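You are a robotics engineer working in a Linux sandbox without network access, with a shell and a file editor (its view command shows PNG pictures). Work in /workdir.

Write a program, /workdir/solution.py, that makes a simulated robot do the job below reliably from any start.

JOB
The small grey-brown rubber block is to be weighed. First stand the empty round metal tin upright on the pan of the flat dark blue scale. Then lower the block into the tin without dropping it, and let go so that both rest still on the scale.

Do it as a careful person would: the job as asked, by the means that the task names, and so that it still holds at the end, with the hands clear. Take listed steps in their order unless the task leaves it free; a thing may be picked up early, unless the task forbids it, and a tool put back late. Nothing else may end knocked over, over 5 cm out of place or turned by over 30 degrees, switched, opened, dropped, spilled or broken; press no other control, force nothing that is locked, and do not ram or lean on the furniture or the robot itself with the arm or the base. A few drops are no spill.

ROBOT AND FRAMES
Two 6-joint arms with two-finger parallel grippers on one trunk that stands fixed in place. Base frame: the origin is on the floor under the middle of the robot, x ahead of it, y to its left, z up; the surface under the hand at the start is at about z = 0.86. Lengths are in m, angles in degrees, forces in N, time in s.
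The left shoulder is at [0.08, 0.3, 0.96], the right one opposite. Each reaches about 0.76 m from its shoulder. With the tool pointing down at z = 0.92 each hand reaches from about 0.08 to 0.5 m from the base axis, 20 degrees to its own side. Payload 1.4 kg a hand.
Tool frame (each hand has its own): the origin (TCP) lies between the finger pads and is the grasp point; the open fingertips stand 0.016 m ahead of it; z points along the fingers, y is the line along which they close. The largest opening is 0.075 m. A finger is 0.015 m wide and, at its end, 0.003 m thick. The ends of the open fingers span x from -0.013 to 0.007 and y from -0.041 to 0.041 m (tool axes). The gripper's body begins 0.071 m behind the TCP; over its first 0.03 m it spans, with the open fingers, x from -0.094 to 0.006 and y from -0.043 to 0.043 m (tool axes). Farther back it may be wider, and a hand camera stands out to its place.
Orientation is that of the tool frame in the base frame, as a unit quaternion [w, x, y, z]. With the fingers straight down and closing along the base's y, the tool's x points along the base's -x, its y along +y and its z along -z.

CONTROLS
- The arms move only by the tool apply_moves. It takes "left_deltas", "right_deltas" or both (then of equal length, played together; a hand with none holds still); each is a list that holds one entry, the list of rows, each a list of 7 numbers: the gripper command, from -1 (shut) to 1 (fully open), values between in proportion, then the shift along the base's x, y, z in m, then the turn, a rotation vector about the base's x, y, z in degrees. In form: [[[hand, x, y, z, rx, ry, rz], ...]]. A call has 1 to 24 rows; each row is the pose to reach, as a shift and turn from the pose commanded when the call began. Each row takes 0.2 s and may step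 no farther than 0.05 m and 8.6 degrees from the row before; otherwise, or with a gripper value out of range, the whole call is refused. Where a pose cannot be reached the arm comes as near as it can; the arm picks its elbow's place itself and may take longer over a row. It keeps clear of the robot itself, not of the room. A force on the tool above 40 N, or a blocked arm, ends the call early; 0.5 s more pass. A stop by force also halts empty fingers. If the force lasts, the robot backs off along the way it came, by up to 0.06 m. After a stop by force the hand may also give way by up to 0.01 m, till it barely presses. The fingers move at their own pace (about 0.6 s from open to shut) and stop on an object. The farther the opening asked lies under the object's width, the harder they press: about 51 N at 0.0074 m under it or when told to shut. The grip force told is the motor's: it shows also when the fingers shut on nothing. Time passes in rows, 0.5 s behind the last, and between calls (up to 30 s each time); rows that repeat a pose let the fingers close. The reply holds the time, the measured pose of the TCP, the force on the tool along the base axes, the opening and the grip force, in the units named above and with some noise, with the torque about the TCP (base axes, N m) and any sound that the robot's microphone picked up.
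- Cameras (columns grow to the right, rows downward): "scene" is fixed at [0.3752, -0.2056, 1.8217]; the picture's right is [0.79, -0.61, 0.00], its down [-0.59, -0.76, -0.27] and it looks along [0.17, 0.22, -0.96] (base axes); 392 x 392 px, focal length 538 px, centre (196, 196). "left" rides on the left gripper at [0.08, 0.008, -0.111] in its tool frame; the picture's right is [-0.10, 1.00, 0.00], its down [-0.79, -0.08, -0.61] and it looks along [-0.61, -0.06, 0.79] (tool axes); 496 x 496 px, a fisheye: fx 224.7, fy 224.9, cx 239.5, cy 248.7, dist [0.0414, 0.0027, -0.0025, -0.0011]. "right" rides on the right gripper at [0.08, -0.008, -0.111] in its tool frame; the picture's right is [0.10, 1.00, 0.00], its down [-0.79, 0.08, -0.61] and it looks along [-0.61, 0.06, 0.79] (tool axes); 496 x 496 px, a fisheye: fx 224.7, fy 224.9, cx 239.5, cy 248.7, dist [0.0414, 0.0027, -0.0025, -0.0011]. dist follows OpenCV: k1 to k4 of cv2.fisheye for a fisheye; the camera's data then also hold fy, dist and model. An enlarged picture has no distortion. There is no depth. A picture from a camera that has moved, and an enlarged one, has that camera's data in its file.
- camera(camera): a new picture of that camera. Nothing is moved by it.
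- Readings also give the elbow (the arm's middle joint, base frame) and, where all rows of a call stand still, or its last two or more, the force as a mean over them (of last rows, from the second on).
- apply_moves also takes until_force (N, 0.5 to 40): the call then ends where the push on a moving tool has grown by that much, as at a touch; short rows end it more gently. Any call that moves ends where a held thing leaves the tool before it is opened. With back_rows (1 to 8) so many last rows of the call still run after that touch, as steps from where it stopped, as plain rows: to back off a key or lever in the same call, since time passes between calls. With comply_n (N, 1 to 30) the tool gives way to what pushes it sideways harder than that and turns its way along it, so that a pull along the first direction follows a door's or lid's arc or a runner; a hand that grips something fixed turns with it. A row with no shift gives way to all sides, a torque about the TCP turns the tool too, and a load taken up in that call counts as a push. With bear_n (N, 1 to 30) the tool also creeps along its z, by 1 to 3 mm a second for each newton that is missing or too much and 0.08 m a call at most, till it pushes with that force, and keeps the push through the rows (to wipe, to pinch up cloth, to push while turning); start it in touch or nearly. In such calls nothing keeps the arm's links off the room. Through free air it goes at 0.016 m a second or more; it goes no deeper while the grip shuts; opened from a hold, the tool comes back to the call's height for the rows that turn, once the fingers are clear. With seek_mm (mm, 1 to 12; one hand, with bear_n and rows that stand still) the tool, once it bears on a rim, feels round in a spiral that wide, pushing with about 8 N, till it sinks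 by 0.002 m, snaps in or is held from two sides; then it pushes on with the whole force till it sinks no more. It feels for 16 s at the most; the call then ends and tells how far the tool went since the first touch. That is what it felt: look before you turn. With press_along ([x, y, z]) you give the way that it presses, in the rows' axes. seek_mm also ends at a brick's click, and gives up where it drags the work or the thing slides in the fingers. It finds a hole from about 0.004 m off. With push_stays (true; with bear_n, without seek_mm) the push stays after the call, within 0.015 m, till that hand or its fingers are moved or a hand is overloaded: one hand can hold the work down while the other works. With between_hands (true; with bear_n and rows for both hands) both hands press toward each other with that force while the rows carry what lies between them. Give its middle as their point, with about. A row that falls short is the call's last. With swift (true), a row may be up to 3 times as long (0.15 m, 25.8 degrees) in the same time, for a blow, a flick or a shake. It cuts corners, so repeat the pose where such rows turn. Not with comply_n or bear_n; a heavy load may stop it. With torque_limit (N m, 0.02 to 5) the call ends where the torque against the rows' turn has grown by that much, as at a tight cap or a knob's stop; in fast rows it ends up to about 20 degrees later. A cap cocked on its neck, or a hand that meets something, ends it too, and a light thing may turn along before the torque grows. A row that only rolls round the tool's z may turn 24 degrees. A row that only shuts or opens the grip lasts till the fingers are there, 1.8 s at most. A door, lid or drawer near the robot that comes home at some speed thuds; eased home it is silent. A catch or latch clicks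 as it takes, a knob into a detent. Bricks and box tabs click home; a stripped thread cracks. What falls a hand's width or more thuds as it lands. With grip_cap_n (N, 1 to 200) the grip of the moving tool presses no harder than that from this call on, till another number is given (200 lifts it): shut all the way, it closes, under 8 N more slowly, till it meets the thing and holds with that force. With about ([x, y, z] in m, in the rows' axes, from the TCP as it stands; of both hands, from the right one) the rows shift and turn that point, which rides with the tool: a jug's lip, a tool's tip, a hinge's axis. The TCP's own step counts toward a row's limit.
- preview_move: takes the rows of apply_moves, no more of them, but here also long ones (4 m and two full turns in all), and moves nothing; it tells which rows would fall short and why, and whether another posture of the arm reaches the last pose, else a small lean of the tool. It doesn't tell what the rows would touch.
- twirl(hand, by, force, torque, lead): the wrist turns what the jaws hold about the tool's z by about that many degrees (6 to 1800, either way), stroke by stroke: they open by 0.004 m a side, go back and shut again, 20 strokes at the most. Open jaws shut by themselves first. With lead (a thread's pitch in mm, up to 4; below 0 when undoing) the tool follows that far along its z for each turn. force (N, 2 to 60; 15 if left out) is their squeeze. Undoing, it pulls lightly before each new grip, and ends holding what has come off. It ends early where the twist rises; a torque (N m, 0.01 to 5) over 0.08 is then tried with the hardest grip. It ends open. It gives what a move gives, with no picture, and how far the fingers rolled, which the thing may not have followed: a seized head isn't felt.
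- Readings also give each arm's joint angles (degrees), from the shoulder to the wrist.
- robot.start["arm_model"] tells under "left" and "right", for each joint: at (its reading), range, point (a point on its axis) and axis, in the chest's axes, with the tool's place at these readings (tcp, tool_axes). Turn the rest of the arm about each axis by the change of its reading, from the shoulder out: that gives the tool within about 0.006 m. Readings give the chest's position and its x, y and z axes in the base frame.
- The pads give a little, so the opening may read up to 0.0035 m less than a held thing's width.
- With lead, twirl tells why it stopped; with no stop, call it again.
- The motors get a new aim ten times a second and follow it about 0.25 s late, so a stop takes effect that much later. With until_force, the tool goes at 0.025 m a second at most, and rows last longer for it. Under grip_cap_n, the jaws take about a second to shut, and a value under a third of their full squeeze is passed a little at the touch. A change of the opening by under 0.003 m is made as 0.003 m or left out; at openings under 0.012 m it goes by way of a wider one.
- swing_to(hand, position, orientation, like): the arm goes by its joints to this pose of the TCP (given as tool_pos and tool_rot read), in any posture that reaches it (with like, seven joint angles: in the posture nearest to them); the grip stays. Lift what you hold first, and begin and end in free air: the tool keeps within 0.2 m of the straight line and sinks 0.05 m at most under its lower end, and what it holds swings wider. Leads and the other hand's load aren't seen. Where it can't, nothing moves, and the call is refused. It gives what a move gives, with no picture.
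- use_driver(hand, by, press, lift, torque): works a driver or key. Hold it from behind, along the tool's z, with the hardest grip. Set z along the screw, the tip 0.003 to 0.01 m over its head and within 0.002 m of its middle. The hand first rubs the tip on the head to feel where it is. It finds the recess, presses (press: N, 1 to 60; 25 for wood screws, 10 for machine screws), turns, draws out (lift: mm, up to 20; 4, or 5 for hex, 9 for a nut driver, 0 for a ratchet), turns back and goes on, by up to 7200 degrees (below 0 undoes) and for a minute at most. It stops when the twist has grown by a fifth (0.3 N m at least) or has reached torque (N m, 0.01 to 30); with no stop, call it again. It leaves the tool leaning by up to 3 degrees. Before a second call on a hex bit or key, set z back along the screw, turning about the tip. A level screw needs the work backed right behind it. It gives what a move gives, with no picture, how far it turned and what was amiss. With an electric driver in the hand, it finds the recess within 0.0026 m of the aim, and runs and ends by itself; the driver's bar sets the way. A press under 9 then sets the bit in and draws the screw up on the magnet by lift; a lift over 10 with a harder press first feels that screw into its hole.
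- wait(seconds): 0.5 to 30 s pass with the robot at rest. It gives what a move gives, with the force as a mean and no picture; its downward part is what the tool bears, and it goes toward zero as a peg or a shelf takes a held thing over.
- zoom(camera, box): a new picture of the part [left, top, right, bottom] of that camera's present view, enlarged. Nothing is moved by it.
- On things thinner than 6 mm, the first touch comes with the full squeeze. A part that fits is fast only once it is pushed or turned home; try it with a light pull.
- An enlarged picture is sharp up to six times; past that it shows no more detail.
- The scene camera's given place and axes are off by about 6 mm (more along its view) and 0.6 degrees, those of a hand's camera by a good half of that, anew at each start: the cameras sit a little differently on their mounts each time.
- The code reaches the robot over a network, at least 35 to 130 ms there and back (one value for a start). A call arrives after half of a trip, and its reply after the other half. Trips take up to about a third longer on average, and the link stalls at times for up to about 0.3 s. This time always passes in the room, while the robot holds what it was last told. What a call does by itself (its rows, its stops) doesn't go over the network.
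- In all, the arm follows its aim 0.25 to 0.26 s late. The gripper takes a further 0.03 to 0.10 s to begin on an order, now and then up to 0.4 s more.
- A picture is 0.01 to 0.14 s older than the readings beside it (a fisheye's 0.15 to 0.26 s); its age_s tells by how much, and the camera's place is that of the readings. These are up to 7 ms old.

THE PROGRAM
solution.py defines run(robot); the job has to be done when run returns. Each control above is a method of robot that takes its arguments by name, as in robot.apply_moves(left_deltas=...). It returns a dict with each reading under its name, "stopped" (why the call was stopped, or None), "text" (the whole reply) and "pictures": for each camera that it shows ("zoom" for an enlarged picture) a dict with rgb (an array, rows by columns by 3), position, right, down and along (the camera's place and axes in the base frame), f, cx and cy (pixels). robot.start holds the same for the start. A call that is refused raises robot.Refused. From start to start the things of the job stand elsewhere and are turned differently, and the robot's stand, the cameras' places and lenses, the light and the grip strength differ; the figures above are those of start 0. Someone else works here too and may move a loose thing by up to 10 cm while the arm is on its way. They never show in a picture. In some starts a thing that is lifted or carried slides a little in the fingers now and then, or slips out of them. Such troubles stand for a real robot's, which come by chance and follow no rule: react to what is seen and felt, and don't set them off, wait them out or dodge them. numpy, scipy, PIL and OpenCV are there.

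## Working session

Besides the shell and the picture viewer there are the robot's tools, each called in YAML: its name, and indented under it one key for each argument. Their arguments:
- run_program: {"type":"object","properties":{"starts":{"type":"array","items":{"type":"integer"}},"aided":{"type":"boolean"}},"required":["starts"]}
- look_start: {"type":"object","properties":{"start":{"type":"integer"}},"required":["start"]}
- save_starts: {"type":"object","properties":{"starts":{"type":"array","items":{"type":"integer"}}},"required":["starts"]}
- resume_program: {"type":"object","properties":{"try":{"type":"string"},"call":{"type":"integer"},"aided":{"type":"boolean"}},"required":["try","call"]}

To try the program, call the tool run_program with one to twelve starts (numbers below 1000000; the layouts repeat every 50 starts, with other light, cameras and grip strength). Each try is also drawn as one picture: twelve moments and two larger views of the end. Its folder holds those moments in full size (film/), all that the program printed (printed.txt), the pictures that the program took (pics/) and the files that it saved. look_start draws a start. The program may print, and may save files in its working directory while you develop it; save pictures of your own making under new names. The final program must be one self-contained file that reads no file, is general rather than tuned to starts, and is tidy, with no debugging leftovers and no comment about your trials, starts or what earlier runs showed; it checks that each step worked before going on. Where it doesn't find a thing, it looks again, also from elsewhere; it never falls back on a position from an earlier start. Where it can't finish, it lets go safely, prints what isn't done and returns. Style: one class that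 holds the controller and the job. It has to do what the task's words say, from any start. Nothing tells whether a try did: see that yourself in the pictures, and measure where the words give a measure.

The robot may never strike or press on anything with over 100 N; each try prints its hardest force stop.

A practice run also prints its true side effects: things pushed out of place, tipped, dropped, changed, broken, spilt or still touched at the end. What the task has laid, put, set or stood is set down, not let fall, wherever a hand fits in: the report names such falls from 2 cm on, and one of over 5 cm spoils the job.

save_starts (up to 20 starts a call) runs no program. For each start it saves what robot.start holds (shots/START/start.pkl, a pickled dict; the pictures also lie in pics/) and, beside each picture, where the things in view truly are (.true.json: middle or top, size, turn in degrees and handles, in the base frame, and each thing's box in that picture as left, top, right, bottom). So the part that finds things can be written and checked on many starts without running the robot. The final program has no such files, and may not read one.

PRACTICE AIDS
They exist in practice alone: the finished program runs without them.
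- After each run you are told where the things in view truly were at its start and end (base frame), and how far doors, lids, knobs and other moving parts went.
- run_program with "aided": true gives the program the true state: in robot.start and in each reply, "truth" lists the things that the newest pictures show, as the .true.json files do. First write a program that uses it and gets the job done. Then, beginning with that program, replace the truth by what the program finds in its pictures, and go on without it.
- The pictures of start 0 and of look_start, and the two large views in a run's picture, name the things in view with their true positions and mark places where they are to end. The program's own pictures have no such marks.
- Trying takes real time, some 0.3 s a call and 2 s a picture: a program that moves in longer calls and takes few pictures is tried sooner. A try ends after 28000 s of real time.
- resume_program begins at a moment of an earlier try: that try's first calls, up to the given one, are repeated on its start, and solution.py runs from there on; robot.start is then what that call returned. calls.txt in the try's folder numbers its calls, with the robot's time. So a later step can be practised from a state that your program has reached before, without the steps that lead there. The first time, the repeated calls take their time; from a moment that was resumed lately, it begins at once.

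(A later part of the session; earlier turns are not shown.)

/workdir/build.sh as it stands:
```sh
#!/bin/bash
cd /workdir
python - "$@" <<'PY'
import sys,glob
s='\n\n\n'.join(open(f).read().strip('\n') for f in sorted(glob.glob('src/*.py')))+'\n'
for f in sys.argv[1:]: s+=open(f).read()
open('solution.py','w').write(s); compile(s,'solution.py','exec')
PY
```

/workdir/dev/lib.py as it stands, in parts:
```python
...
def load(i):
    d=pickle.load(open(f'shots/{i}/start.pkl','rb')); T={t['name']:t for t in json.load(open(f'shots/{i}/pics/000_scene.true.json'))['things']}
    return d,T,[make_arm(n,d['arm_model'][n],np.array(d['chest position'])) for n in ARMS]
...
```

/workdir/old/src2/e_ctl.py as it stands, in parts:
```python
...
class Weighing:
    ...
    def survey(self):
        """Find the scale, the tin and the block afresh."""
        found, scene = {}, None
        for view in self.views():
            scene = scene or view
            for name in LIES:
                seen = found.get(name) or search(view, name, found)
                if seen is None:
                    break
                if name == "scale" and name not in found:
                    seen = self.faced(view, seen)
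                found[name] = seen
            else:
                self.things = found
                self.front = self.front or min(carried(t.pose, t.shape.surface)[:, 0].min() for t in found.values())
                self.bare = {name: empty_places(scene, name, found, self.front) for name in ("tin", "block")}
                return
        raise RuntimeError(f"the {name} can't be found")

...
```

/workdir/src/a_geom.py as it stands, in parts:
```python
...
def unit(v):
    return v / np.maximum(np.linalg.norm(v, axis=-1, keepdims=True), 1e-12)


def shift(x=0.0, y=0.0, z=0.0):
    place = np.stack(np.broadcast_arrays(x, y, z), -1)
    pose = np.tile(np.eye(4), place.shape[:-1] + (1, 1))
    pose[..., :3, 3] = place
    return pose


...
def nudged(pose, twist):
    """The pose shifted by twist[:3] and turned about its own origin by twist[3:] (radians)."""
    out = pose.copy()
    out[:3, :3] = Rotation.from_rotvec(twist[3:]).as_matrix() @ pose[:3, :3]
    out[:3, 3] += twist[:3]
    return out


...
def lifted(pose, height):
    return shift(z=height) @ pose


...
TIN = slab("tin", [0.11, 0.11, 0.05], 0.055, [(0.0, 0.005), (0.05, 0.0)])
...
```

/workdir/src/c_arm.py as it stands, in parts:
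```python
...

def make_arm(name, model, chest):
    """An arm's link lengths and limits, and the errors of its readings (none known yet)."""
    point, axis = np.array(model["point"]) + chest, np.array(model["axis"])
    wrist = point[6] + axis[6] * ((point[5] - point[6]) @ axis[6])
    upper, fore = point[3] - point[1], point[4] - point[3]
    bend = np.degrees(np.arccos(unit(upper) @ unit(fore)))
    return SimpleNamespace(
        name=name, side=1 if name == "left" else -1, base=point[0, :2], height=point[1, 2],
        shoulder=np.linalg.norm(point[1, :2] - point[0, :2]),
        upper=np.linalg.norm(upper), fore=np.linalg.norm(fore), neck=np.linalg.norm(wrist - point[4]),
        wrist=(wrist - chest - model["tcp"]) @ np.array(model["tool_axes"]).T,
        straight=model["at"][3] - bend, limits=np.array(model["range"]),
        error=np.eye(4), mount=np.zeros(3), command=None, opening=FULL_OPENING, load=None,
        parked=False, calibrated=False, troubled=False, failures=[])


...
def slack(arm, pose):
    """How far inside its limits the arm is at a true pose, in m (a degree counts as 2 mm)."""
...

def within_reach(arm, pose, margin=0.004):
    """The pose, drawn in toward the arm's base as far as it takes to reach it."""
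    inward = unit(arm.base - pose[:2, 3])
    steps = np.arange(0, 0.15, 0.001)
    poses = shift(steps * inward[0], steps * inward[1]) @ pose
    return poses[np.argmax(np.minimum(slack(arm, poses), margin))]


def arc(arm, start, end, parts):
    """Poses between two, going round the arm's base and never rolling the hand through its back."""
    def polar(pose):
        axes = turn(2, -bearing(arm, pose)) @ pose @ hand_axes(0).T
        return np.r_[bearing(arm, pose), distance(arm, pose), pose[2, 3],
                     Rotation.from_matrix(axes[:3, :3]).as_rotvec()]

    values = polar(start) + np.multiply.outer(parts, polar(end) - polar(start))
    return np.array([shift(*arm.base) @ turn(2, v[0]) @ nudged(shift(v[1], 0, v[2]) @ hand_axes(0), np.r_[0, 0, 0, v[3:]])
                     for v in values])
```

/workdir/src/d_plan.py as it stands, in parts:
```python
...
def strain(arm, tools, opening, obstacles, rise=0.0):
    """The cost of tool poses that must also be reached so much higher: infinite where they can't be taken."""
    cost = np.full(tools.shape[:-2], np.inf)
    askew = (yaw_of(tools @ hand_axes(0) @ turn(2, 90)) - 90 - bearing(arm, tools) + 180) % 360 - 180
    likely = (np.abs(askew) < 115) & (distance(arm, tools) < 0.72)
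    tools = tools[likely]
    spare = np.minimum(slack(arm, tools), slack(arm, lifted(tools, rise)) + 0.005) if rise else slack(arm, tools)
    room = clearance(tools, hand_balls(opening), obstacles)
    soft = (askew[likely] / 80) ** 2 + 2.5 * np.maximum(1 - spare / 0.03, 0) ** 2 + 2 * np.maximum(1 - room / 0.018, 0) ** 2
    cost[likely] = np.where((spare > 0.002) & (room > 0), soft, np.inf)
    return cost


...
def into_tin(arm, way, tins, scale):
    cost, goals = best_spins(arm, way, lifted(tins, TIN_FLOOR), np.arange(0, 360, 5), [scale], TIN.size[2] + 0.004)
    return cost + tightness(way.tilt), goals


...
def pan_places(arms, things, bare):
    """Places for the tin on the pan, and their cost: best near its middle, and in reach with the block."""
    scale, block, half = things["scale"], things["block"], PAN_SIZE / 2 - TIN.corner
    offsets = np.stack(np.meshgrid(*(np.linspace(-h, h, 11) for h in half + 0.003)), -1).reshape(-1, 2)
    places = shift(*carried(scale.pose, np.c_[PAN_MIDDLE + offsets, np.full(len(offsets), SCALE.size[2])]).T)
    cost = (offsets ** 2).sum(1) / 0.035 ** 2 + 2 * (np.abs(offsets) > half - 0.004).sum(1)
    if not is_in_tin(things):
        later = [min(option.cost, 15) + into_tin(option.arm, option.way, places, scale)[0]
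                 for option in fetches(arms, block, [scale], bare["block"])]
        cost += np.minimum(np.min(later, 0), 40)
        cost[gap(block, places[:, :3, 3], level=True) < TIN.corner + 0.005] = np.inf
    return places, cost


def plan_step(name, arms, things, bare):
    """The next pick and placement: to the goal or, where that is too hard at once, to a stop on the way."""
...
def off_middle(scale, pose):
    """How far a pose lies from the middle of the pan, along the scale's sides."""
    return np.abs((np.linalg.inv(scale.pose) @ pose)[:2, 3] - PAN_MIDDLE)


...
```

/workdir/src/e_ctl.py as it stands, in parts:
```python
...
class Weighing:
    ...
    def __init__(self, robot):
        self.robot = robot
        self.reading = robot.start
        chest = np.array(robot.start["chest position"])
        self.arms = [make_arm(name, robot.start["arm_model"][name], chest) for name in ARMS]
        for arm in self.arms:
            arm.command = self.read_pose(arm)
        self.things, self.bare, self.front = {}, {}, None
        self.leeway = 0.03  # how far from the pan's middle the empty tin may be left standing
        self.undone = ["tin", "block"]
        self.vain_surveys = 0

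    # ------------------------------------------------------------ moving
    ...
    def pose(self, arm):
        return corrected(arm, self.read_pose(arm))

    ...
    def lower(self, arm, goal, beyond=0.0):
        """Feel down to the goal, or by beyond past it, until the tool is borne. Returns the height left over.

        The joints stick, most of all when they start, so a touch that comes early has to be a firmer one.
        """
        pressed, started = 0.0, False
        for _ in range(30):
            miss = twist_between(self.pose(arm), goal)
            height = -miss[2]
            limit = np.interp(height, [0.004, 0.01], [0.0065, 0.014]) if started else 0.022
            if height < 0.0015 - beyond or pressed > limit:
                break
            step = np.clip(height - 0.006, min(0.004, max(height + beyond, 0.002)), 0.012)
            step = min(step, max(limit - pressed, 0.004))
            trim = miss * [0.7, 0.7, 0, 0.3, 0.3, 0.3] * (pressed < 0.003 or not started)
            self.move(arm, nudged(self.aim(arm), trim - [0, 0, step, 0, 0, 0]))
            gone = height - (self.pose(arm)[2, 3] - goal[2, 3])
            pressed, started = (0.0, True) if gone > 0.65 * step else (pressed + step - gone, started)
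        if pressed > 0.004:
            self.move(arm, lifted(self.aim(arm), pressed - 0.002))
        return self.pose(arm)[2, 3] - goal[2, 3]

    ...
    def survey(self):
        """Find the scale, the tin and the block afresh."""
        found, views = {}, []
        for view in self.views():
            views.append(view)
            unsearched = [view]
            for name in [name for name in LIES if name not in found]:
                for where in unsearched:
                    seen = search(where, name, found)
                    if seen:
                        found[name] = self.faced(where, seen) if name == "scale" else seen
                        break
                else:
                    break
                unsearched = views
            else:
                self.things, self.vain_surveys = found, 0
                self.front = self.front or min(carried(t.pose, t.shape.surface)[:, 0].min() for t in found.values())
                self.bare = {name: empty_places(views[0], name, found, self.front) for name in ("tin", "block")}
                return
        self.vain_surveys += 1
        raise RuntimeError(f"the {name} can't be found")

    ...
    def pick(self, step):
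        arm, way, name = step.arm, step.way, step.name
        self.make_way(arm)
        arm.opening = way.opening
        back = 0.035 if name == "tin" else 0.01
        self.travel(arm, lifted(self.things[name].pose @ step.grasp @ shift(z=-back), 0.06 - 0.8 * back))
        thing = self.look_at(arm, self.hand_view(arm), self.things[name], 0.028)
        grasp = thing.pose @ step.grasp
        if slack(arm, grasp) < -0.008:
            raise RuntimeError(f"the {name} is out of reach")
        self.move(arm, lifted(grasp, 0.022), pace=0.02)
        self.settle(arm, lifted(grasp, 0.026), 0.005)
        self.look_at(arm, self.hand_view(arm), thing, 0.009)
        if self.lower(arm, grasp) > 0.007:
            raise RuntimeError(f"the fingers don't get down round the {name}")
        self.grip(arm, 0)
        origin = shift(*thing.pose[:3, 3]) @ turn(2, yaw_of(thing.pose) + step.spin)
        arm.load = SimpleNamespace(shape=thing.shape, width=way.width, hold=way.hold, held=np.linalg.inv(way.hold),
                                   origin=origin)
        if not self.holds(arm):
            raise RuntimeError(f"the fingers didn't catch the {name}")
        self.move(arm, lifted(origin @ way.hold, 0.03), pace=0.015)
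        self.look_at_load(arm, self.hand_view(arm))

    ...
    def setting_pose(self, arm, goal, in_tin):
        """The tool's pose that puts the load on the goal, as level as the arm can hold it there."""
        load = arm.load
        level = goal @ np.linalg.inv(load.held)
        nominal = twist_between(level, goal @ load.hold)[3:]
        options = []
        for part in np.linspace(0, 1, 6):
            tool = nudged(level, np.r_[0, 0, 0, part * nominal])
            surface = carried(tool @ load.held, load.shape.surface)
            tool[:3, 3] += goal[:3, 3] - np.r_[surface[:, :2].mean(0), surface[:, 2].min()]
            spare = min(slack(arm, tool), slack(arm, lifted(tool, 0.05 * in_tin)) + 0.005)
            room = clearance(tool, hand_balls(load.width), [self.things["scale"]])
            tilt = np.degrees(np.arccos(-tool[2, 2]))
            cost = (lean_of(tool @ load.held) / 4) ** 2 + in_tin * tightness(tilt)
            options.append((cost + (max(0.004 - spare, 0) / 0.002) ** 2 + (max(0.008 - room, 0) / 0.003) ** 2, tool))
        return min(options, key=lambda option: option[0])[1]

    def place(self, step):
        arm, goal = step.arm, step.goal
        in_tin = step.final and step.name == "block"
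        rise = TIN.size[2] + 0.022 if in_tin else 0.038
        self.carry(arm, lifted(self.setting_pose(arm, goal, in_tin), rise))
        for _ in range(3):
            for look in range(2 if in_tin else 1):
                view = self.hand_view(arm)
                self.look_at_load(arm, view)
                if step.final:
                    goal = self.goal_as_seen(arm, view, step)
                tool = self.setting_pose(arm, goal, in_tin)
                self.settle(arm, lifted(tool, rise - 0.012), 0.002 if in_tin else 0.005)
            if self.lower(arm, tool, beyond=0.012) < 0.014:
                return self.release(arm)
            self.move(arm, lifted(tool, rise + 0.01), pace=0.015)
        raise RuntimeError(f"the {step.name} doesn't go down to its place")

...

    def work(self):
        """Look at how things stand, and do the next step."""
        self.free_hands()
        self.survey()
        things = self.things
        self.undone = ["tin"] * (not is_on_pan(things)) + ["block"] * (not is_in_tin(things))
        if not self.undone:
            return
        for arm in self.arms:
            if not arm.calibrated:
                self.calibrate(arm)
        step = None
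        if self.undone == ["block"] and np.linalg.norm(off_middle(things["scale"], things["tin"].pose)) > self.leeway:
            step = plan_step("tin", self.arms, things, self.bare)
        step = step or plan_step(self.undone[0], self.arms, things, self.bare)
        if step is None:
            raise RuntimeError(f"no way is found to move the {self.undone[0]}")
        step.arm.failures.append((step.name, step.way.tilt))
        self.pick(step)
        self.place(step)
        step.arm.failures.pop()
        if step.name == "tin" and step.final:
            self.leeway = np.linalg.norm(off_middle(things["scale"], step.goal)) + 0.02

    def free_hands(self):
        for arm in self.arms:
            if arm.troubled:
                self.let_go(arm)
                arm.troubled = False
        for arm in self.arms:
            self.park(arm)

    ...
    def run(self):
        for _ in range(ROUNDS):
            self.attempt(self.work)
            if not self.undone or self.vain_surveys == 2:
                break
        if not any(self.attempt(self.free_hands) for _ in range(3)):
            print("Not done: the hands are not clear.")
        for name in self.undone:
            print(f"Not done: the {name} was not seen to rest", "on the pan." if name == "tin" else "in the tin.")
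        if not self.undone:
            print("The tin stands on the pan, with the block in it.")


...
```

```bash
cd /workdir && awk '/STEP tin/{c++} c==1' runs/009_start22/dbg.txt | cut -c1-170 | head -36;  awk '/STEP tin/{c++} c==1' runs/009_start17/dbg.txt | cut -c1-170 | head -36; grep -h "LOAD" runs/009_*/dbg.txt | cut -c1-60 | paste - - | head -40
```

```text
STEP tin right c13.0 tilt50 lean22 final True goal[ 0.622 -0.019  0.882] sl25/36
  [11 23s] send13 r w0.044 F[0.8, 0.9, 2.1] tcp[ 0.693 -0.25   0.965] lag[ 1.   1.6 11. ] sl33 tin[0.74, -0.212, 0.885]t0f0.86 block[0.545, -0.255, 0.871]t0f0.86
     fit 5 tin m0.69 sh1.00 su1.1 [ 4.9 -3.4  2.   0.5 -0.5  0. ]
 SEEN tin [ 0.75  -0.215  0.887] off 6 0.028
  [13 25s] send5 r w0.044 F[-8.4, -1.4, -1.1] tcp[ 0.72  -0.26   0.928] lag[-3.3  2.1  3.4] sl16 tin[0.74, -0.212, 0.885]t0f0.86 block[0.545, -0.255, 0.871]t0f0.86
     fit 6 tin m0.64 sh1.00 su0.3 [-0.1 -0.2 -0.2 -0.3  0.2  0. ]
 SEEN tin [ 0.75  -0.215  0.887] off 0 0.009
 LOWER to [ 0.724 -0.262  0.902]
  [15 27s] send3 r w0.044 F[0.6, 0.6, 1.8] tcp[ 0.726 -0.261  0.921] lag[-0.   2.6  9.1] sl18 tin[0.74, -0.212, 0.885]t0f0.86 block[0.545, -0.255, 0.871]t0f0.86
  [16 28s] send3 r w0.044 F[-0.5, 1.1, 1.7] tcp[ 0.724 -0.262  0.906] lag[-0.6  1.7  6.1] sl22 tin[0.74, -0.212, 0.885]t0f0.86 block[0.545, -0.255, 0.871]t0f0.86
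  [17 29s] send3 r w0.044 F[0.2, 1.4, 2.0] tcp[ 0.724 -0.263  0.904] lag[0.  1.1 7.8] sl23 tin[0.74, -0.212, 0.885]t0f0.86 block[0.545, -0.255, 0.871]t0f0.86
  [18 30s] send3 r w0.044 F[0.4, 0.7, 1.0] tcp[ 0.724 -0.262  0.902] lag[0.1 1.  7.5] sl23 tin[0.74, -0.212, 0.885]t0f0.86 block[0.545, -0.255, 0.871]t0f0.86
 LOWERED [ 0.3 -0.3 -0.5  0.  -0.4 -0.2]
  [19 31s] send2 r w0.0044 F[-1.4, 0.1, 1.5] tcp[ 0.724 -0.261  0.901] lag[0.7 1.6 6.8] sl23 tin[0.743, -0.214, 0.898]t16f0.853 block[0.545, -0.255, 0.871]t0f0.86
  [20 33s] send6 r w0.0042 F[-6.5, -1.5, -3.4] tcp[ 0.695 -0.265  0.912] lag[ -3.2  -2.1 -21.3] sl1 tin[0.712, -0.222, 0.889]t3f0.859 block[0.545, -0.255, 0.871]t0f0.86
     fit 7 tin m0.79 sh1.00 su1.8 [ 0.9 -4.4 -4.6 -2.5  1.6  0.1]
 LOAD [ 3.2 -3.2 -4.6 -3.   0.1  0. ] seen [ 0.723 -0.222  0.89 ]
  [22 36s] send10 r w0.0042 F[8.4, 2.6, 0.4] tcp[ 0.637 -0.073  0.952] lag[ -0.1  -3.1 -10.9] sl25 tin[0.612, -0.025, 0.934]t1f0.907 block[0.545, -0.255, 0.871]t0f0.86
     fit 8 tin m0.76 sh1.00 su0.2 [-0.6 -0.3 -0.4 -0.3  0.   0. ]
 LOAD [ 2.5 -3.4 -5.  -3.2  0.2 -0. ] seen [ 0.621 -0.022  0.934]
     fit 8 scale m0.52 sh0.42 su0.8 [-0.1  2.7  2.   0.5  0.1  0.2]
 SEEN scale [0.638 0.017 0.873] off 3 0.035
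  [24 38s] send3 r w0.0042 F[5.6, 1.5, 0.4] tcp[ 0.636 -0.067  0.952] lag[ -1.7  -3.4 -11.9] sl26 tin[0.611, -0.02, 0.933]t1f0.907 block[0.545, -0.255, 0.871]t0f0.86
 LOWER to [ 0.637 -0.067  0.927]
  [25 39s] send3 r w0.0042 F[10.7, 2.7, 1.1] tcp[ 0.638 -0.066  0.945] lag[-0.8 -2.5 -6.2] sl31 tin[0.613, -0.019, 0.927]t2f0.9 block[0.545, -0.255, 0.871]t0f0.86
  [26 40s] send3 r w0.0042 F[0.9, -0.8, -0.5] tcp[ 0.637 -0.067  0.93 ] lag[-1.7 -2.2 -9.1] sl37 tin[0.612, -0.019, 0.912]t2f0.885 block[0.545, -0.255, 0.871]t0f0.86
  [27 41s] send3 r w0.0042 F[3.8, 2.0, -0.5] tcp[ 0.638 -0.067  0.929] lag[-1.1 -2.1 -6.9] sl38 tin[0.613, -0.018, 0.911]t2f0.883 block[0.545, -0.255, 0.871]t0f0.86
  [28 43s] send3 r w0.0042 F[4.0, 2.1, 1.1] tcp[ 0.638 -0.067  0.927] lag[-0.3 -2.2 -4.4] sl40 tin[0.614, -0.018, 0.909]t2f0.882 block[0.545, -0.255, 0.871]t0f0.86
  [29 44s] send3 r w0.0042 F[5.6, 3.1, 1.9] tcp[ 0.64  -0.066  0.927] lag[ 1.5 -0.8 -0.4] sl41 tin[0.615, -0.017, 0.91]t3f0.882 block[0.545, -0.255, 0.871]t0f0.86
  [30 45s] send3 r w0.0042 F[-1.0, -0.1, -2.0] tcp[ 0.64  -0.066  0.927] lag[ 1.6 -1.2 -6.8] sl39 tin[0.615, -0.017, 0.91]t3f0.882 block[0.545, -0.255, 0.871]t0f0.86
 LOWERED [ 2.8  1.   0.6  0.4 -1.1  0.1]
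  [31 46s] send2 r w0.0284 F[1.6, 0.6, -0.9] tcp[ 0.64  -0.066  0.928] lag[ 1.6 -1.2 -6.7] sl39 tin[0.616, -0.016, 0.907]t0f0.882 block[0.545, -0.255, 0.871]t0f0.86
  [32 48s] send8 r w0.0284 F[-1.6, 0.0, -2.4] tcp[ 0.635 -0.068  0.998] lag[  2.1  -0.7 -11.4] sl13 tin[0.616, -0.016, 0.907]t0f0.882 block[0.545, -0.255, 0.871]t0f0.86
  [33 52s] send17 r w0.0284 F[0.1, 0.3, 0.1] tcp[ 0.277 -0.48   1.033] lag[ 2.2 -0.2  3.4] sl34 tin[0.616, -0.016, 0.907]t0f0.882 block[0.545, -0.255, 0.871]t0f0.86
SURVEY {'scale': ([0.638, 0.014, 0.871], 0, 0, 0.63, 0.022), 'tin': ([0.623, -0.016, 0.907], 0, 0, 0.75, 0.05), 'block': ([0.552, -0.253, 0.871], -59, 0, 0.6, 0.022)} {'t
SETBACK no way is found to move the block
STEP tin right c7.0 tilt50 lean30 final False goal[ 0.5  -0.03  0.86] sl23/149
  [11 23s] send14 r w0.0441 F[0.3, 0.5, 3.1] tcp[ 0.688 -0.132  0.962] lag[-0.3  0.4  9.4] sl33 tin[0.735, -0.09, 0.885]t0f0.86 block[0.425, -0.126, 0.871]t0f0.86
     fit 5 tin m0.74 sh1.00 su1.4 [-3.5 -7.7 -0.7 -0.9  0.5  0. ]
 SEEN tin [ 0.74  -0.097  0.884] off 8 0.028
  [13 25s] send5 r w0.0441 F[-7.0, -2.3, 0.2] tcp[ 0.711 -0.142  0.926] lag[-3.3  0.5  2.6] sl19 tin[0.735, -0.09, 0.885]t0f0.86 block[0.425, -0.126, 0.871]t0f0.86
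     fit 6 tin m0.65 sh1.00 su0.7 [ 0.5  1.2  0.2 -0.8  0.1 -0. ]
 SEEN tin [ 0.741 -0.095  0.885] off 2 0.009
 LOWER to [ 0.714 -0.143  0.901]
  [15 27s] send3 r w0.0441 F[-0.2, 0.1, 1.4] tcp[ 0.715 -0.143  0.919] lag[-1.1  0.4  7.6] sl21 tin[0.735, -0.09, 0.885]t0f0.86 block[0.425, -0.126, 0.871]t0f0.86
  [16 28s] send3 r w0.0441 F[0.2, 1.2, 2.3] tcp[ 0.716 -0.143  0.911] lag[ 0.4  0.7 11.2] sl24 tin[0.735, -0.09, 0.885]t0f0.86 block[0.425, -0.126, 0.871]t0f0.86
  [17 29s] send3 r w0.0441 F[-1.4, -0.7, 2.1] tcp[ 0.715 -0.142  0.907] lag[ 0.9  1.3 11. ] sl25 tin[0.735, -0.09, 0.885]t0f0.86 block[0.425, -0.126, 0.871]t0f0.86
  [18 30s] send3 r w0.0441 F[0.6, 1.2, 0.8] tcp[ 0.714 -0.143  0.901] lag[1.1 1.3 9.9] sl26 tin[0.735, -0.09, 0.885]t0f0.86 block[0.425, -0.126, 0.871]t0f0.86
 LOWERED [ 0.5  0.3  0.2  0.1 -0.1 -0.1]
  [19 32s] send2 r w0.004 F[-0.1, -0.4, 1.4] tcp[ 0.714 -0.143  0.899] lag[0.4 0.7 7.5] sl26 tin[0.736, -0.093, 0.903]t23f0.849 block[0.425, -0.126, 0.871]t0f0.86
  [20 34s] send7 r w0.004 F[8.7, 3.4, -0.8] tcp[ 0.673 -0.155  0.917] lag[ -0.6  -1.8 -13.6] sl1 tin[0.695, -0.109, 0.894]t0f0.868 block[0.425, -0.126, 0.871]t0f0.86
     fit 7 tin m0.80 sh1.00 su1.7 [-0.1 -3.3 -6.2 -1.4  3.2  0. ]
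 LOAD [ 1.7 -2.9 -6.2 -2.8  2.1 -0. ] seen [ 0.701 -0.111  0.894]
  [22 36s] send10 r w0.004 F[4.3, 1.8, -0.9] tcp[ 0.514 -0.084  0.935] lag[-0.8 -3.  -7.9] sl146 tin[0.489, -0.033, 0.917]t2f0.889 block[0.425, -0.126, 0.871]t0f0.86
     fit 8 tin m0.78 sh1.00 su0.3 [-0.5 -0.4 -0.4 -0.6 -0.1  0. ]
 LOAD [ 1.1 -3.1 -6.6 -3.4  2.2  0. ] seen [ 0.499 -0.033  0.915]
 LOWER to [ 0.515 -0.081  0.904]
  [24 38s] send3 r w0.004 F[1.9, -0.2, 0.0] tcp[ 0.514 -0.082  0.929] lag[-1.4 -3.5 -1.3] sl146 tin[0.49, -0.031, 0.913]t3f0.884 block[0.425, -0.126, 0.871]t0f0.86
  [25 39s] send3 r w0.004 F[-0.4, -0.2, 1.6] tcp[ 0.516 -0.081  0.921] lag[-0.7 -3.2  2.4] sl145 tin[0.491, -0.03, 0.905]t4f0.876 block[0.425, -0.126, 0.871]t0f0.86
  [26 40s] send3 r w0.004 F[1.6, 0.3, 2.3] tcp[ 0.516 -0.081  0.91 ] lag[-0.  -2.9  1.9] sl145 tin[0.491, -0.029, 0.894]t4f0.865 block[0.425, -0.126, 0.871]t0f0.86
  [27 42s] send3 r w0.004 F[0.2, -0.2, 0.7] tcp[ 0.516 -0.08   0.907] lag[-0.  -2.5  2.5] sl145 tin[0.491, -0.029, 0.89]t4f0.861 block[0.425, -0.126, 0.871]t0f0.86
  [28 43s] send3 r w0.004 F[-2.0, -1.6, 1.2] tcp[ 0.516 -0.08   0.904] lag[ 0.3 -2.   4.4] sl144 tin[0.491, -0.028, 0.888]t4f0.859 block[0.425, -0.126, 0.871]t0f0.86
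  [29 44s] send3 r w0.004 F[-1.1, -0.1, 3.2] tcp[ 0.518 -0.079  0.905] lag[ 2.5 -0.3  8.5] sl144 tin[0.492, -0.027, 0.889]t4f0.859 block[0.425, -0.126, 0.871]t0f0.86
  [30 45s] send3 r w0.004 F[-0.9, 0.6, 4.3] tcp[ 0.519 -0.078  0.905] lag[ 4.2  0.3 12.7] sl144 tin[0.494, -0.026, 0.889]t5f0.86 block[0.425, -0.126, 0.871]t0f0.86
  [31 46s] send3 r w0.004 F[-1.3, 0.5, -0.7] tcp[ 0.519 -0.078  0.905] lag[4.2 0.2 4.8] sl144 tin[0.494, -0.026, 0.889]t5f0.86 block[0.425, -0.126, 0.871]t0f0.86
 LOWERED [ 4.1  2.5  0.6  0.5 -1.2  0.1]
  [32 48s] send2 r w0.0279 F[1.5, 0.1, 0.1] tcp[ 0.519 -0.078  0.905] lag[3.9 0.2 4.6] sl144 tin[0.495, -0.025, 0.885]t0f0.86 block[0.425, -0.126, 0.871]t0f0.86
  [33 50s] send8 r w0.0279 F[0.0, 0.6, -3.2] tcp[ 0.51  -0.082  0.966] lag[ 0.5 -0.9 -9.5] sl135 tin[0.495, -0.025, 0.885]t0f0.86 block[0.425, -0.126, 0.871]t0f0.86
  [34 54s] send16 r w0.0279 F[0.9, -0.9, -0.2] tcp[ 0.276 -0.478  1.028] lag[ 0.9  1.9 -1.5] sl35 tin[0.495, -0.025, 0.885]t0f0.86 block[0.425, -0.126, 0.871]t0f0.86
SURVEY {'scale': ([0.589, 0.178, 0.871], 0, 0, 0.5, 0.022), 'tin': ([0.503, -0.025, 0.885], 0, 0, 0.76, 0.05), 'block': ([0.433, -0.127, 0.871], -88, 0, 0.54, 0.022)} {'t
 LOAD [ 1.8 -4.  -1.  -1.8 -2.1  0. ] seen [ 0.689 -0.084  0	 LOAD [ 0.9 -3.7 -1.1 -2.1 -2.3 -0. ] seen [0.541 0.009 0.91
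 LOAD [ 2.1 -2.2  2.8  0.4  0.   0. ] seen [0.539 0.007 0.92	 LOAD [ 2.2 -2.2  3.5  0.4 -0.  -0. ] seen [0.594 0.229 0.93
 LOAD [ 2.  -0.9  2.3 -0.7  1.5  0. ] seen [ 0.379 -0.039  0	 LOAD [ 2.2 -1.3  2.4 -1.2  1.5 -0.4] seen [0.596 0.229 0.96
 LOAD [ 2.2 -1.7  2.6 -1.1  1.1 -0.7] seen [0.601 0.233 0.96	 LOAD [ 0.6 -0.5  1.1  1.2 -0.6 -0. ] seen [ 0.562 -0.054  0
 LOAD [ 0.2 -0.6  0.9  1.8 -0.1  0. ] seen [0.537 0.152 0.93	 LOAD [-1.1  0.7 -0.2  1.1 -1.   0.2] seen [ 0.425 -0.046  0
 LOAD [-1.4  0.4 -0.1  1.1 -0.7 -0.3] seen [ 0.441 -0.032  0	 LOAD [-0.5 -0.1  2.5 -0.   0.6 -0. ] seen [ 0.441 -0.031  0
 LOAD [-0.8 -0.6  2.4 -0.   0.6 -0.1] seen [0.547 0.154 0.97	 LOAD [-0.7 -0.7  2.3  0.1  0.6 -0.1] seen [0.547 0.154 0.96
 LOAD [-1.6  3.2 -2.6  2.5  1.6  0. ] seen [ 0.609 -0.085  0	 LOAD [-2.   3.5 -2.7  2.3  1.5  0. ] seen [0.532 0.116 0.94
 LOAD [-0.4 -0.6 -0.9 -0.8 -0.1 -0.1] seen [ 0.466 -0.049  0	 LOAD [-1.4 -0.7 -0.8 -0.9 -0.2  0. ] seen [0.534 0.124 0.96
 LOAD [-1.1 -0.7 -0.6 -1.2 -0.1 -0.1] seen [0.536 0.126 0.95	 LOAD [ 1.7 -2.9 -6.2 -2.8  2.1 -0. ] seen [ 0.701 -0.111  0
 LOAD [ 1.1 -3.1 -6.6 -3.4  2.2  0. ] seen [ 0.499 -0.033  0	 LOAD [ 3.1  0.8  1.4 -0.9 -1.2 -0. ] seen [ 0.502 -0.031  0
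 LOAD [ 3.3  0.4  1.5 -1.  -1.1 -0. ] seen [0.596 0.178 0.94	 LOAD [ 3.3 -0.1  3.8 -0.1 -0.8  0.2] seen [ 0.428 -0.142  0
 LOAD [ 3.2 -0.1  3.6 -0.  -0.4  0.4] seen [0.603 0.175 0.95	 LOAD [ 3.7 -0.3  3.9 -0.6 -0.5  0.5] seen [0.605 0.177 0.96
 LOAD [-1.1 -1.6  2.7  0.8 -1.9 -0. ] seen [ 0.615 -0.21   0	 LOAD [-1.2 -2.   2.5  0.8 -1.7  0. ] seen [0.559 0.125 0.94
 LOAD [-1.7  0.7  0.4  0.3 -0.2 -0.5] seen [ 0.465 -0.138  0	 LOAD [-0.8  0.3 -0.4  0.5  0.5 -0.6] seen [ 0.5   -0.052  0
 LOAD [ 0.3 -0.5  2.6 -0.2 -0.2  0.1] seen [ 0.498 -0.043  0	 LOAD [ 0.7 -0.4  2.9  0.3  0.3 -0. ] seen [0.57  0.134 0.95
 LOAD [ 0.6 -0.2  2.9  0.7  0.3 -0. ] seen [0.569 0.133 0.95	 LOAD [ 2.8  1.8  3.  -0.3  0.1 -0. ] seen [ 0.459 -0.224  0
 LOAD [ 2.2  0.8  2.8 -0.5  0.2  0. ] seen [0.462 0.108 0.94	 LOAD [-0.2  0.5 -1.1  0.5  0.5 -0.2] seen [ 0.398 -0.187  0
 LOAD [-0.4  0.1 -1.2  0.6  0.3 -0. ] seen [0.455 0.104 0.97	 LOAD [-0.6  0.  -1.3  0.6  0.4 -0.2] seen [0.462 0.113 0.96
 LOAD [-0.2 -0.9  1.6  1.1  0.8  0. ] seen [ 0.582 -0.243  0	 LOAD [ 0.3 -1.5  1.6  1.1  0.7 -0. ] seen [ 0.562 -0.061  0
 LOAD [ 1.1 -0.3  0.   0.1 -0.   0.4] seen [ 0.389 -0.263  0	 LOAD [ 0.8 -0.1 -0.4  0.   0.2  0.1] seen [ 0.561 -0.061  0
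 LOAD [ 0.7 -0.5 -0.1  0.1  0.   0.1] seen [ 0.567 -0.056  0	 LOAD [-1.1 -3.7 -1.2 -1.2 -0.8  0. ] seen [ 0.669 -0.165  0
 LOAD [-1.3 -3.6 -0.9 -1.1 -0.7 -0. ] seen [0.56  0.116 0.94	 LOAD [ 0.3  0.4  3.3  0.4 -2.2 -0.1] seen [ 0.444 -0.113  0
 LOAD [-0.1 -0.9  2.8  0.  -1.7  0. ] seen [ 0.499 -0.052  0	 LOAD [-0.3 -1.   3.4 -0.4 -0.5  0.1] seen [ 0.503 -0.052  0
 LOAD [-2.  -0.6  3.9 -0.3 -0.2 -0.1] seen [0.569 0.119 0.95	 LOAD [-1.7 -0.5  3.8 -0.4 -0.3 -0.2] seen [0.568 0.118 0.96
 LOAD [ 3.2 -3.2 -4.6 -3.   0.1  0. ] seen [ 0.723 -0.222  0	 LOAD [ 2.5 -3.4 -5.  -3.2  0.2 -0. ] seen [ 0.621 -0.022  0
 LOAD [-2.9 -3.4  3.  -1.1 -1.3 -0. ] seen [ 0.651 -0.126  0	 LOAD [-3.  -4.5  3.2 -1.3 -1.3 -0. ] seen [0.551 0.092 0.94
 LOAD [-2.  -0.4 -0.   0.2 -0.8  0.7] seen [ 0.523 -0.079  0	 LOAD [-0.8  0.1 -0.2  0.1 -0.5  0.1] seen [ 0.46  -0.091  0
 LOAD [ 0.5 -0.   2.9  0.1 -0.2 -0.1] seen [ 0.458 -0.098  0	 LOAD [-0.1 -0.1  3.2  0.   0.1 -0.1] seen [0.553 0.098 0.95
 LOAD [ 0.4  0.1  4.  -0.1  0.4  0.1] seen [0.559 0.095 0.96	 LOAD [ 2.8 -2.  -3.5 -2.  -3.7  0. ] seen [ 0.638 -0.013  0
 LOAD [ 3.8 -2.3 -3.5 -1.8 -4.   0. ] seen [0.611 0.311 0.93	 LOAD [ 1.1 -0.3  1.7 -0.3  0.1  0.1] seen [0.483 0.054 0.89
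 LOAD [ 1.3 -0.2  1.6 -0.4 -0.1 -0.1] seen [0.609 0.313 0.97	 LOAD [ 0.5 -0.2  1.9 -0.5 -0.1 -0.3] seen [0.612 0.315 0.96
 LOAD [-1.6  2.9  0.3  1.4 -0.1 -0. ] seen [ 0.66  -0.062  0	 LOAD [-1.9  2.5  0.2  1.1 -0.   0. ] seen [0.564 0.141 0.94
 LOAD [ 0.3 -0.4  1.2  0.2 -0.   0.1] seen [ 0.588 -0.171  0	 LOAD [-1.  -0.2  0.2  0.2  0.4 -0.1] seen [ 0.496 -0.011  0
 LOAD [ 1.6 -0.2  3.9 -0.1  0.8  0. ] seen [ 0.5   -0.004  0	 LOAD [ 1.  -0.4  4.1  0.4  1.7 -0.1] seen [0.57  0.152 0.97
 LOAD [ 1.8 -0.7  3.3  0.2  0.5  0.3] seen [0.566 0.155 0.96	
```

```bash
cd /workdir && python - <<'E'
p='src/c_arm.py'; s=open(p).read()
old=s[s.index('def within_reach('):s.index('def arc(')]
s=s.replace(old,'''def within_reach(arm, pose, margin=0.004):
    """The pose, drawn in toward the arm's base as far as it takes to reach it. A held block is first tipped up a little."""
    x, y = unit(arm.base - pose[:2, 3])
    tips = np.arange(0, 7, 0.5) if arm.load and arm.load.shape is not TIN else [0]
    tipped = [nudged(pose, np.radians([0, 0, 0, -y * tip, x * tip, 0])) for tip in tips]
    steps = np.arange(0, 0.15, 0.001)
    poses = np.concatenate([tipped, shift(steps * x, steps * y) @ tipped[-1]])
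    return poses[np.argmax(np.minimum(slack(arm, poses), margin))]


''')
s=s.replace('''

def make_arm(''','''
TIPPING_GAIN = 0.016  # the reach that can be counted on from tipping a held block up


def make_arm(''',1).replace("motors\n\nTIPPING","motors\nTIPPING")
open(p,'w').write(s)

p='src/d_plan.py'; s=open(p).read()
s=s.replace("slack(arm, lifted(tools, rise)) + 0.005) if rise","slack(arm, lifted(tools, rise)) + TIPPING_GAIN) if rise")
s=s.replace("into_tin(option.arm, option.way, places, scale)[0]","into_tin(option.arm, option.way, shift(0.005) @ places, scale)[0]")
open(p,'w').write(s)

p='src/e_ctl.py'; s=open(p).read()
s=s.replace("slack(arm, lifted(tool, 0.05 * in_tin)) + 0.005)","slack(arm, lifted(tool, 0.05 * in_tin)) + TIPPING_GAIN)")
s=s.replace("lifted(origin @ way.hold, 0.03), pace","lifted(origin @ way.hold, 0.038), pace")
s=s.replace("trim = miss * [0.7, 0.7, 0, 0.3, 0.3, 0.3]","trim = miss * [0.7, 0.7, 0, 0.5, 0.5, 0.5]")
s=s.replace("        self.vain_surveys = 0\n","        self.dead_ends = 0  # rounds in a row that didn't even lead to a plan\n")
s=s.replace("self.things, self.vain_surveys = found, 0","self.things = found").replace("        self.vain_surveys += 1\n","")
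s=s.replace('''        self.free_hands()
        self.survey()''','''        self.dead_ends += 1
        self.free_hands()
        self.survey()''')
s=s.replace("self.vain_surveys == 2","self.dead_ends == 3")
old=s[s.index('        step = None\n'):s.index('        step.arm.failures.append')]
s=s.replace(old,'''        step = self.plan()
        self.dead_ends = 0
''')
s=s.replace('''    def work(self):''','''    def plan(self):
        """The next step. A tin on the pan is moved again if it stands badly, or out of reach for the block."""
        names = self.undone[:1]
        if names == ["block"]:
            aside = np.linalg.norm(off_middle(self.things["scale"], self.things["tin"].pose))
            names.insert(0 if aside > self.leeway else 1, "tin")
        for name in names:
            step = plan_step(name, self.arms, self.things, self.bare)
            if step and not (name == "tin" and self.dead_ends < 0):
                return step
        raise RuntimeError(f"no way is found to move the {self.undone[0]}")

    def work(self):''').replace(' and not (name == "tin" and self.dead_ends < 0)','')
open(p,'w').write(s)
E
./build.sh dev/debug.py; python dev/t_plan.py
```

```text
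 0 | tR c8.2 t50 s59/26 off[-17.   0.] | bR c7.4 t30 s25/65 via[ 0.5  -0.11] | bL c3.9 t38 s14/42 0.8s
 1 | tR c1.8 t50 s107/29 off[-9.  0.] | bL c1.1 t25 s26/62 0.9s
 2 | tR c1.3 t50 s31/25 off[-9.  0.] | bL c0.6 t25 s35/57 1.2s
 3 | tR c5.5 t45 s29/66 off[-34. -34.] | bR c3.0 t34 s87/21 0.8s
 4 | tR c2.4 t30 s33/35 off[-26. -11.] | bR c1.6 t30 s92/33 1.0s
 5 | tR c4.5 t50 s34/33 off[0. 0.] | bR c3.9 t20 s85/57 via[ 0.46 -0.09] | bL c1.1 t30 s24/43 1.3s
 6 | tL c0.7 t38 s24/108 off[0. 0.] | bL c0.5 t25 s41/57 0.9s
 7 | tR c3.9 t50 l22 s17/31 off[-9.  0.] | bL c1.6 t30 s16/62 1.4s
 8 | tL c3.8 t50 s31/120 off[-9.  0.] | bL c3.2 t30 s9/43 1.0s
 9 | tR c14.0 t50 l14 s31/61 via[ 0.62 -0.09] | tL c10.9 t50 l14 s15/32 off[-34.  22.] | bL c7.4 t46 s31/18 1.0s
10 | tR c5.8 t50 l22 s24/22 off[-26. -22.] | bR c2.8 t20 s87/52 via[ 0.44 -0.01] | bL c0.5 t20 s40/46 1.9s
11 | tR c4.4 t50 l14 s26/81 via[0.54 0.03] | tL c1.4 t30 s34/30 off[-9.  0.] | bL c1.3 t30 s90/40 2.2s
12 | tL c2.5 t50 l14 s16/139 off[0. 0.] | bL c1.1 t20 s53/40 1.5s
13 | tL c2.4 t50 l14 s25/142 off[-9.  0.] | bL c1.3 t20 s37/45 1.1s
14 | tL c3.2 t45 s34/145 off[0. 0.] | bR c2.9 t20 s101/75 via[ 0.4  -0.07] | bL c0.4 t20 s32/69 1.0s
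15 | tL c3.5 t45 s34/114 off[-9. 11.] | bR c3.0 t20 s84/74 via[ 0.44 -0.05] | bL c0.8 t25 s28/37 0.8s
16 | tR c2.8 t50 s67/29 off[-9.  0.] | bL c2.2 t30 s21/63 0.8s
17 | tR c7.8 t50 l22 s8/145 via[ 0.5  -0.03] | tL c2.5 t30 s30/27 off[0. 0.] | bL c2.4 t34 s19/39 1.8s
18 | tR c7.2 t50 s105/20 off[-26. -22.] | bR c5.4 t38 s78/33 via[ 0.52 -0.05] | bL c2.0 t34 s23/44 0.8s
19 | tR c1.6 t30 s119/30 off[-17. -11.] | bR c1.1 t30 s121/34 0.9s
20 | tR c3.4 t30 s107/29 off[-34. -11.] | bR c2.0 t34 s82/30 0.7s
21 | tR c6.4 t50 s28/19 off[-34. -22.] | bR c4.1 t30 s40/32 via[ 0.5  -0.05] | bL c1.2 t30 s22/39 0.8s
22 | tR c11.5 t50 l22 s28/37 off[-34. -22.] | bR c7.9 t46 s63/18 0.7s
23 | tR c5.1 t45 s32/27 off[ -9. -11.] | bR c4.5 t25 s32/66 via[ 0.46 -0.09] | bL c1.1 t30 s24/39 0.9s
24 | tL c5.1 t50 l22 s26/88 off[-26.   0.] | bL c2.4 t34 s62/29 0.8s
25 | tL c6.3 t50 l22 s15/114 off[-17.   0.] | bR c3.6 t30 s78/39 via[ 0.5  -0.03] | bL c1.1 t30 s28/36 0.8s
26 | tR c4.1 t38 s29/40 off[-26. -11.] | bR c3.1 t34 s49/27 0.8s
27 | tR c3.4 t50 s28/25 off[-34. -11.] | bL c1.6 t30 s17/35 1.0s
28 | tR c10.4 t50 s39/22 off[-34.  11.] | bR c8.2 t20 s95/76 via[ 0.46 -0.13] | bL c5.9 t42 s27/17 0.8s
29 | tR c4.1 t50 s116/26 off[-26. -11.] | bR c2.9 t20 s85/64 via[ 0.44 -0.03] | bL c0.5 t20 s27/45 1.0s
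30 | tR c5.1 t50 s24/18 off[-26. -22.] | bR c3.0 t30 s36/70 via[ 0.46 -0.01] | bL c0.5 t20 s26/48 1.6s
31 | tR c4.6 t45 s92/31 off[-26.  11.] | bL c3.6 t38 s22/35 0.7s
32 | tR c3.8 t50 s38/29 off[ -9. -11.] | bR c3.1 t20 s75/74 via[ 0.44 -0.05] | bL c0.8 t25 s28/42 1.1s
33 | tR c2.3 t30 s76/36 off[-26. -11.] | bR c1.6 t30 s88/35 0.7s
34 | tL c6.6 t50 l22 s22/113 off[0. 0.] | bL c4.7 t34 s17/44 0.9s
```

```bash
cd /workdir && python - <<'E'
p='src/e_ctl.py'; s=open(p).read()
s=s.replace('if names == ["block"]:','if names == ["block"] and self.settings < 3:')
s=s.replace("        self.leeway = 0.03","        self.settings = 0  # how often the tin has been set on the pan\n        self.leeway = 0.03")
s=s.replace('''step.final:
            self.leeway =''','''step.final:
            self.settings += 1
            self.leeway =''')
open(p,'w').write(s)
E
./build.sh dev/debug.py
cat > dev/summ.py <<'E'
import sys,glob,re
for d in sorted(glob.glob(f'runs/{sys.argv[1]}_*'),key=lambda d:int(d.split('start')[1])):
    t=open(d+'/dbg.txt').read().split('\n')
    print(d,[l[:110] for l in t if 'TEXT' in l or 'SETBACK' in l], 'low',[round(float(re.findall(r'-?[\d.]+',l)[2])) for l in t if 'LOWERED' in l])
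E
```

```text
(no output)
```

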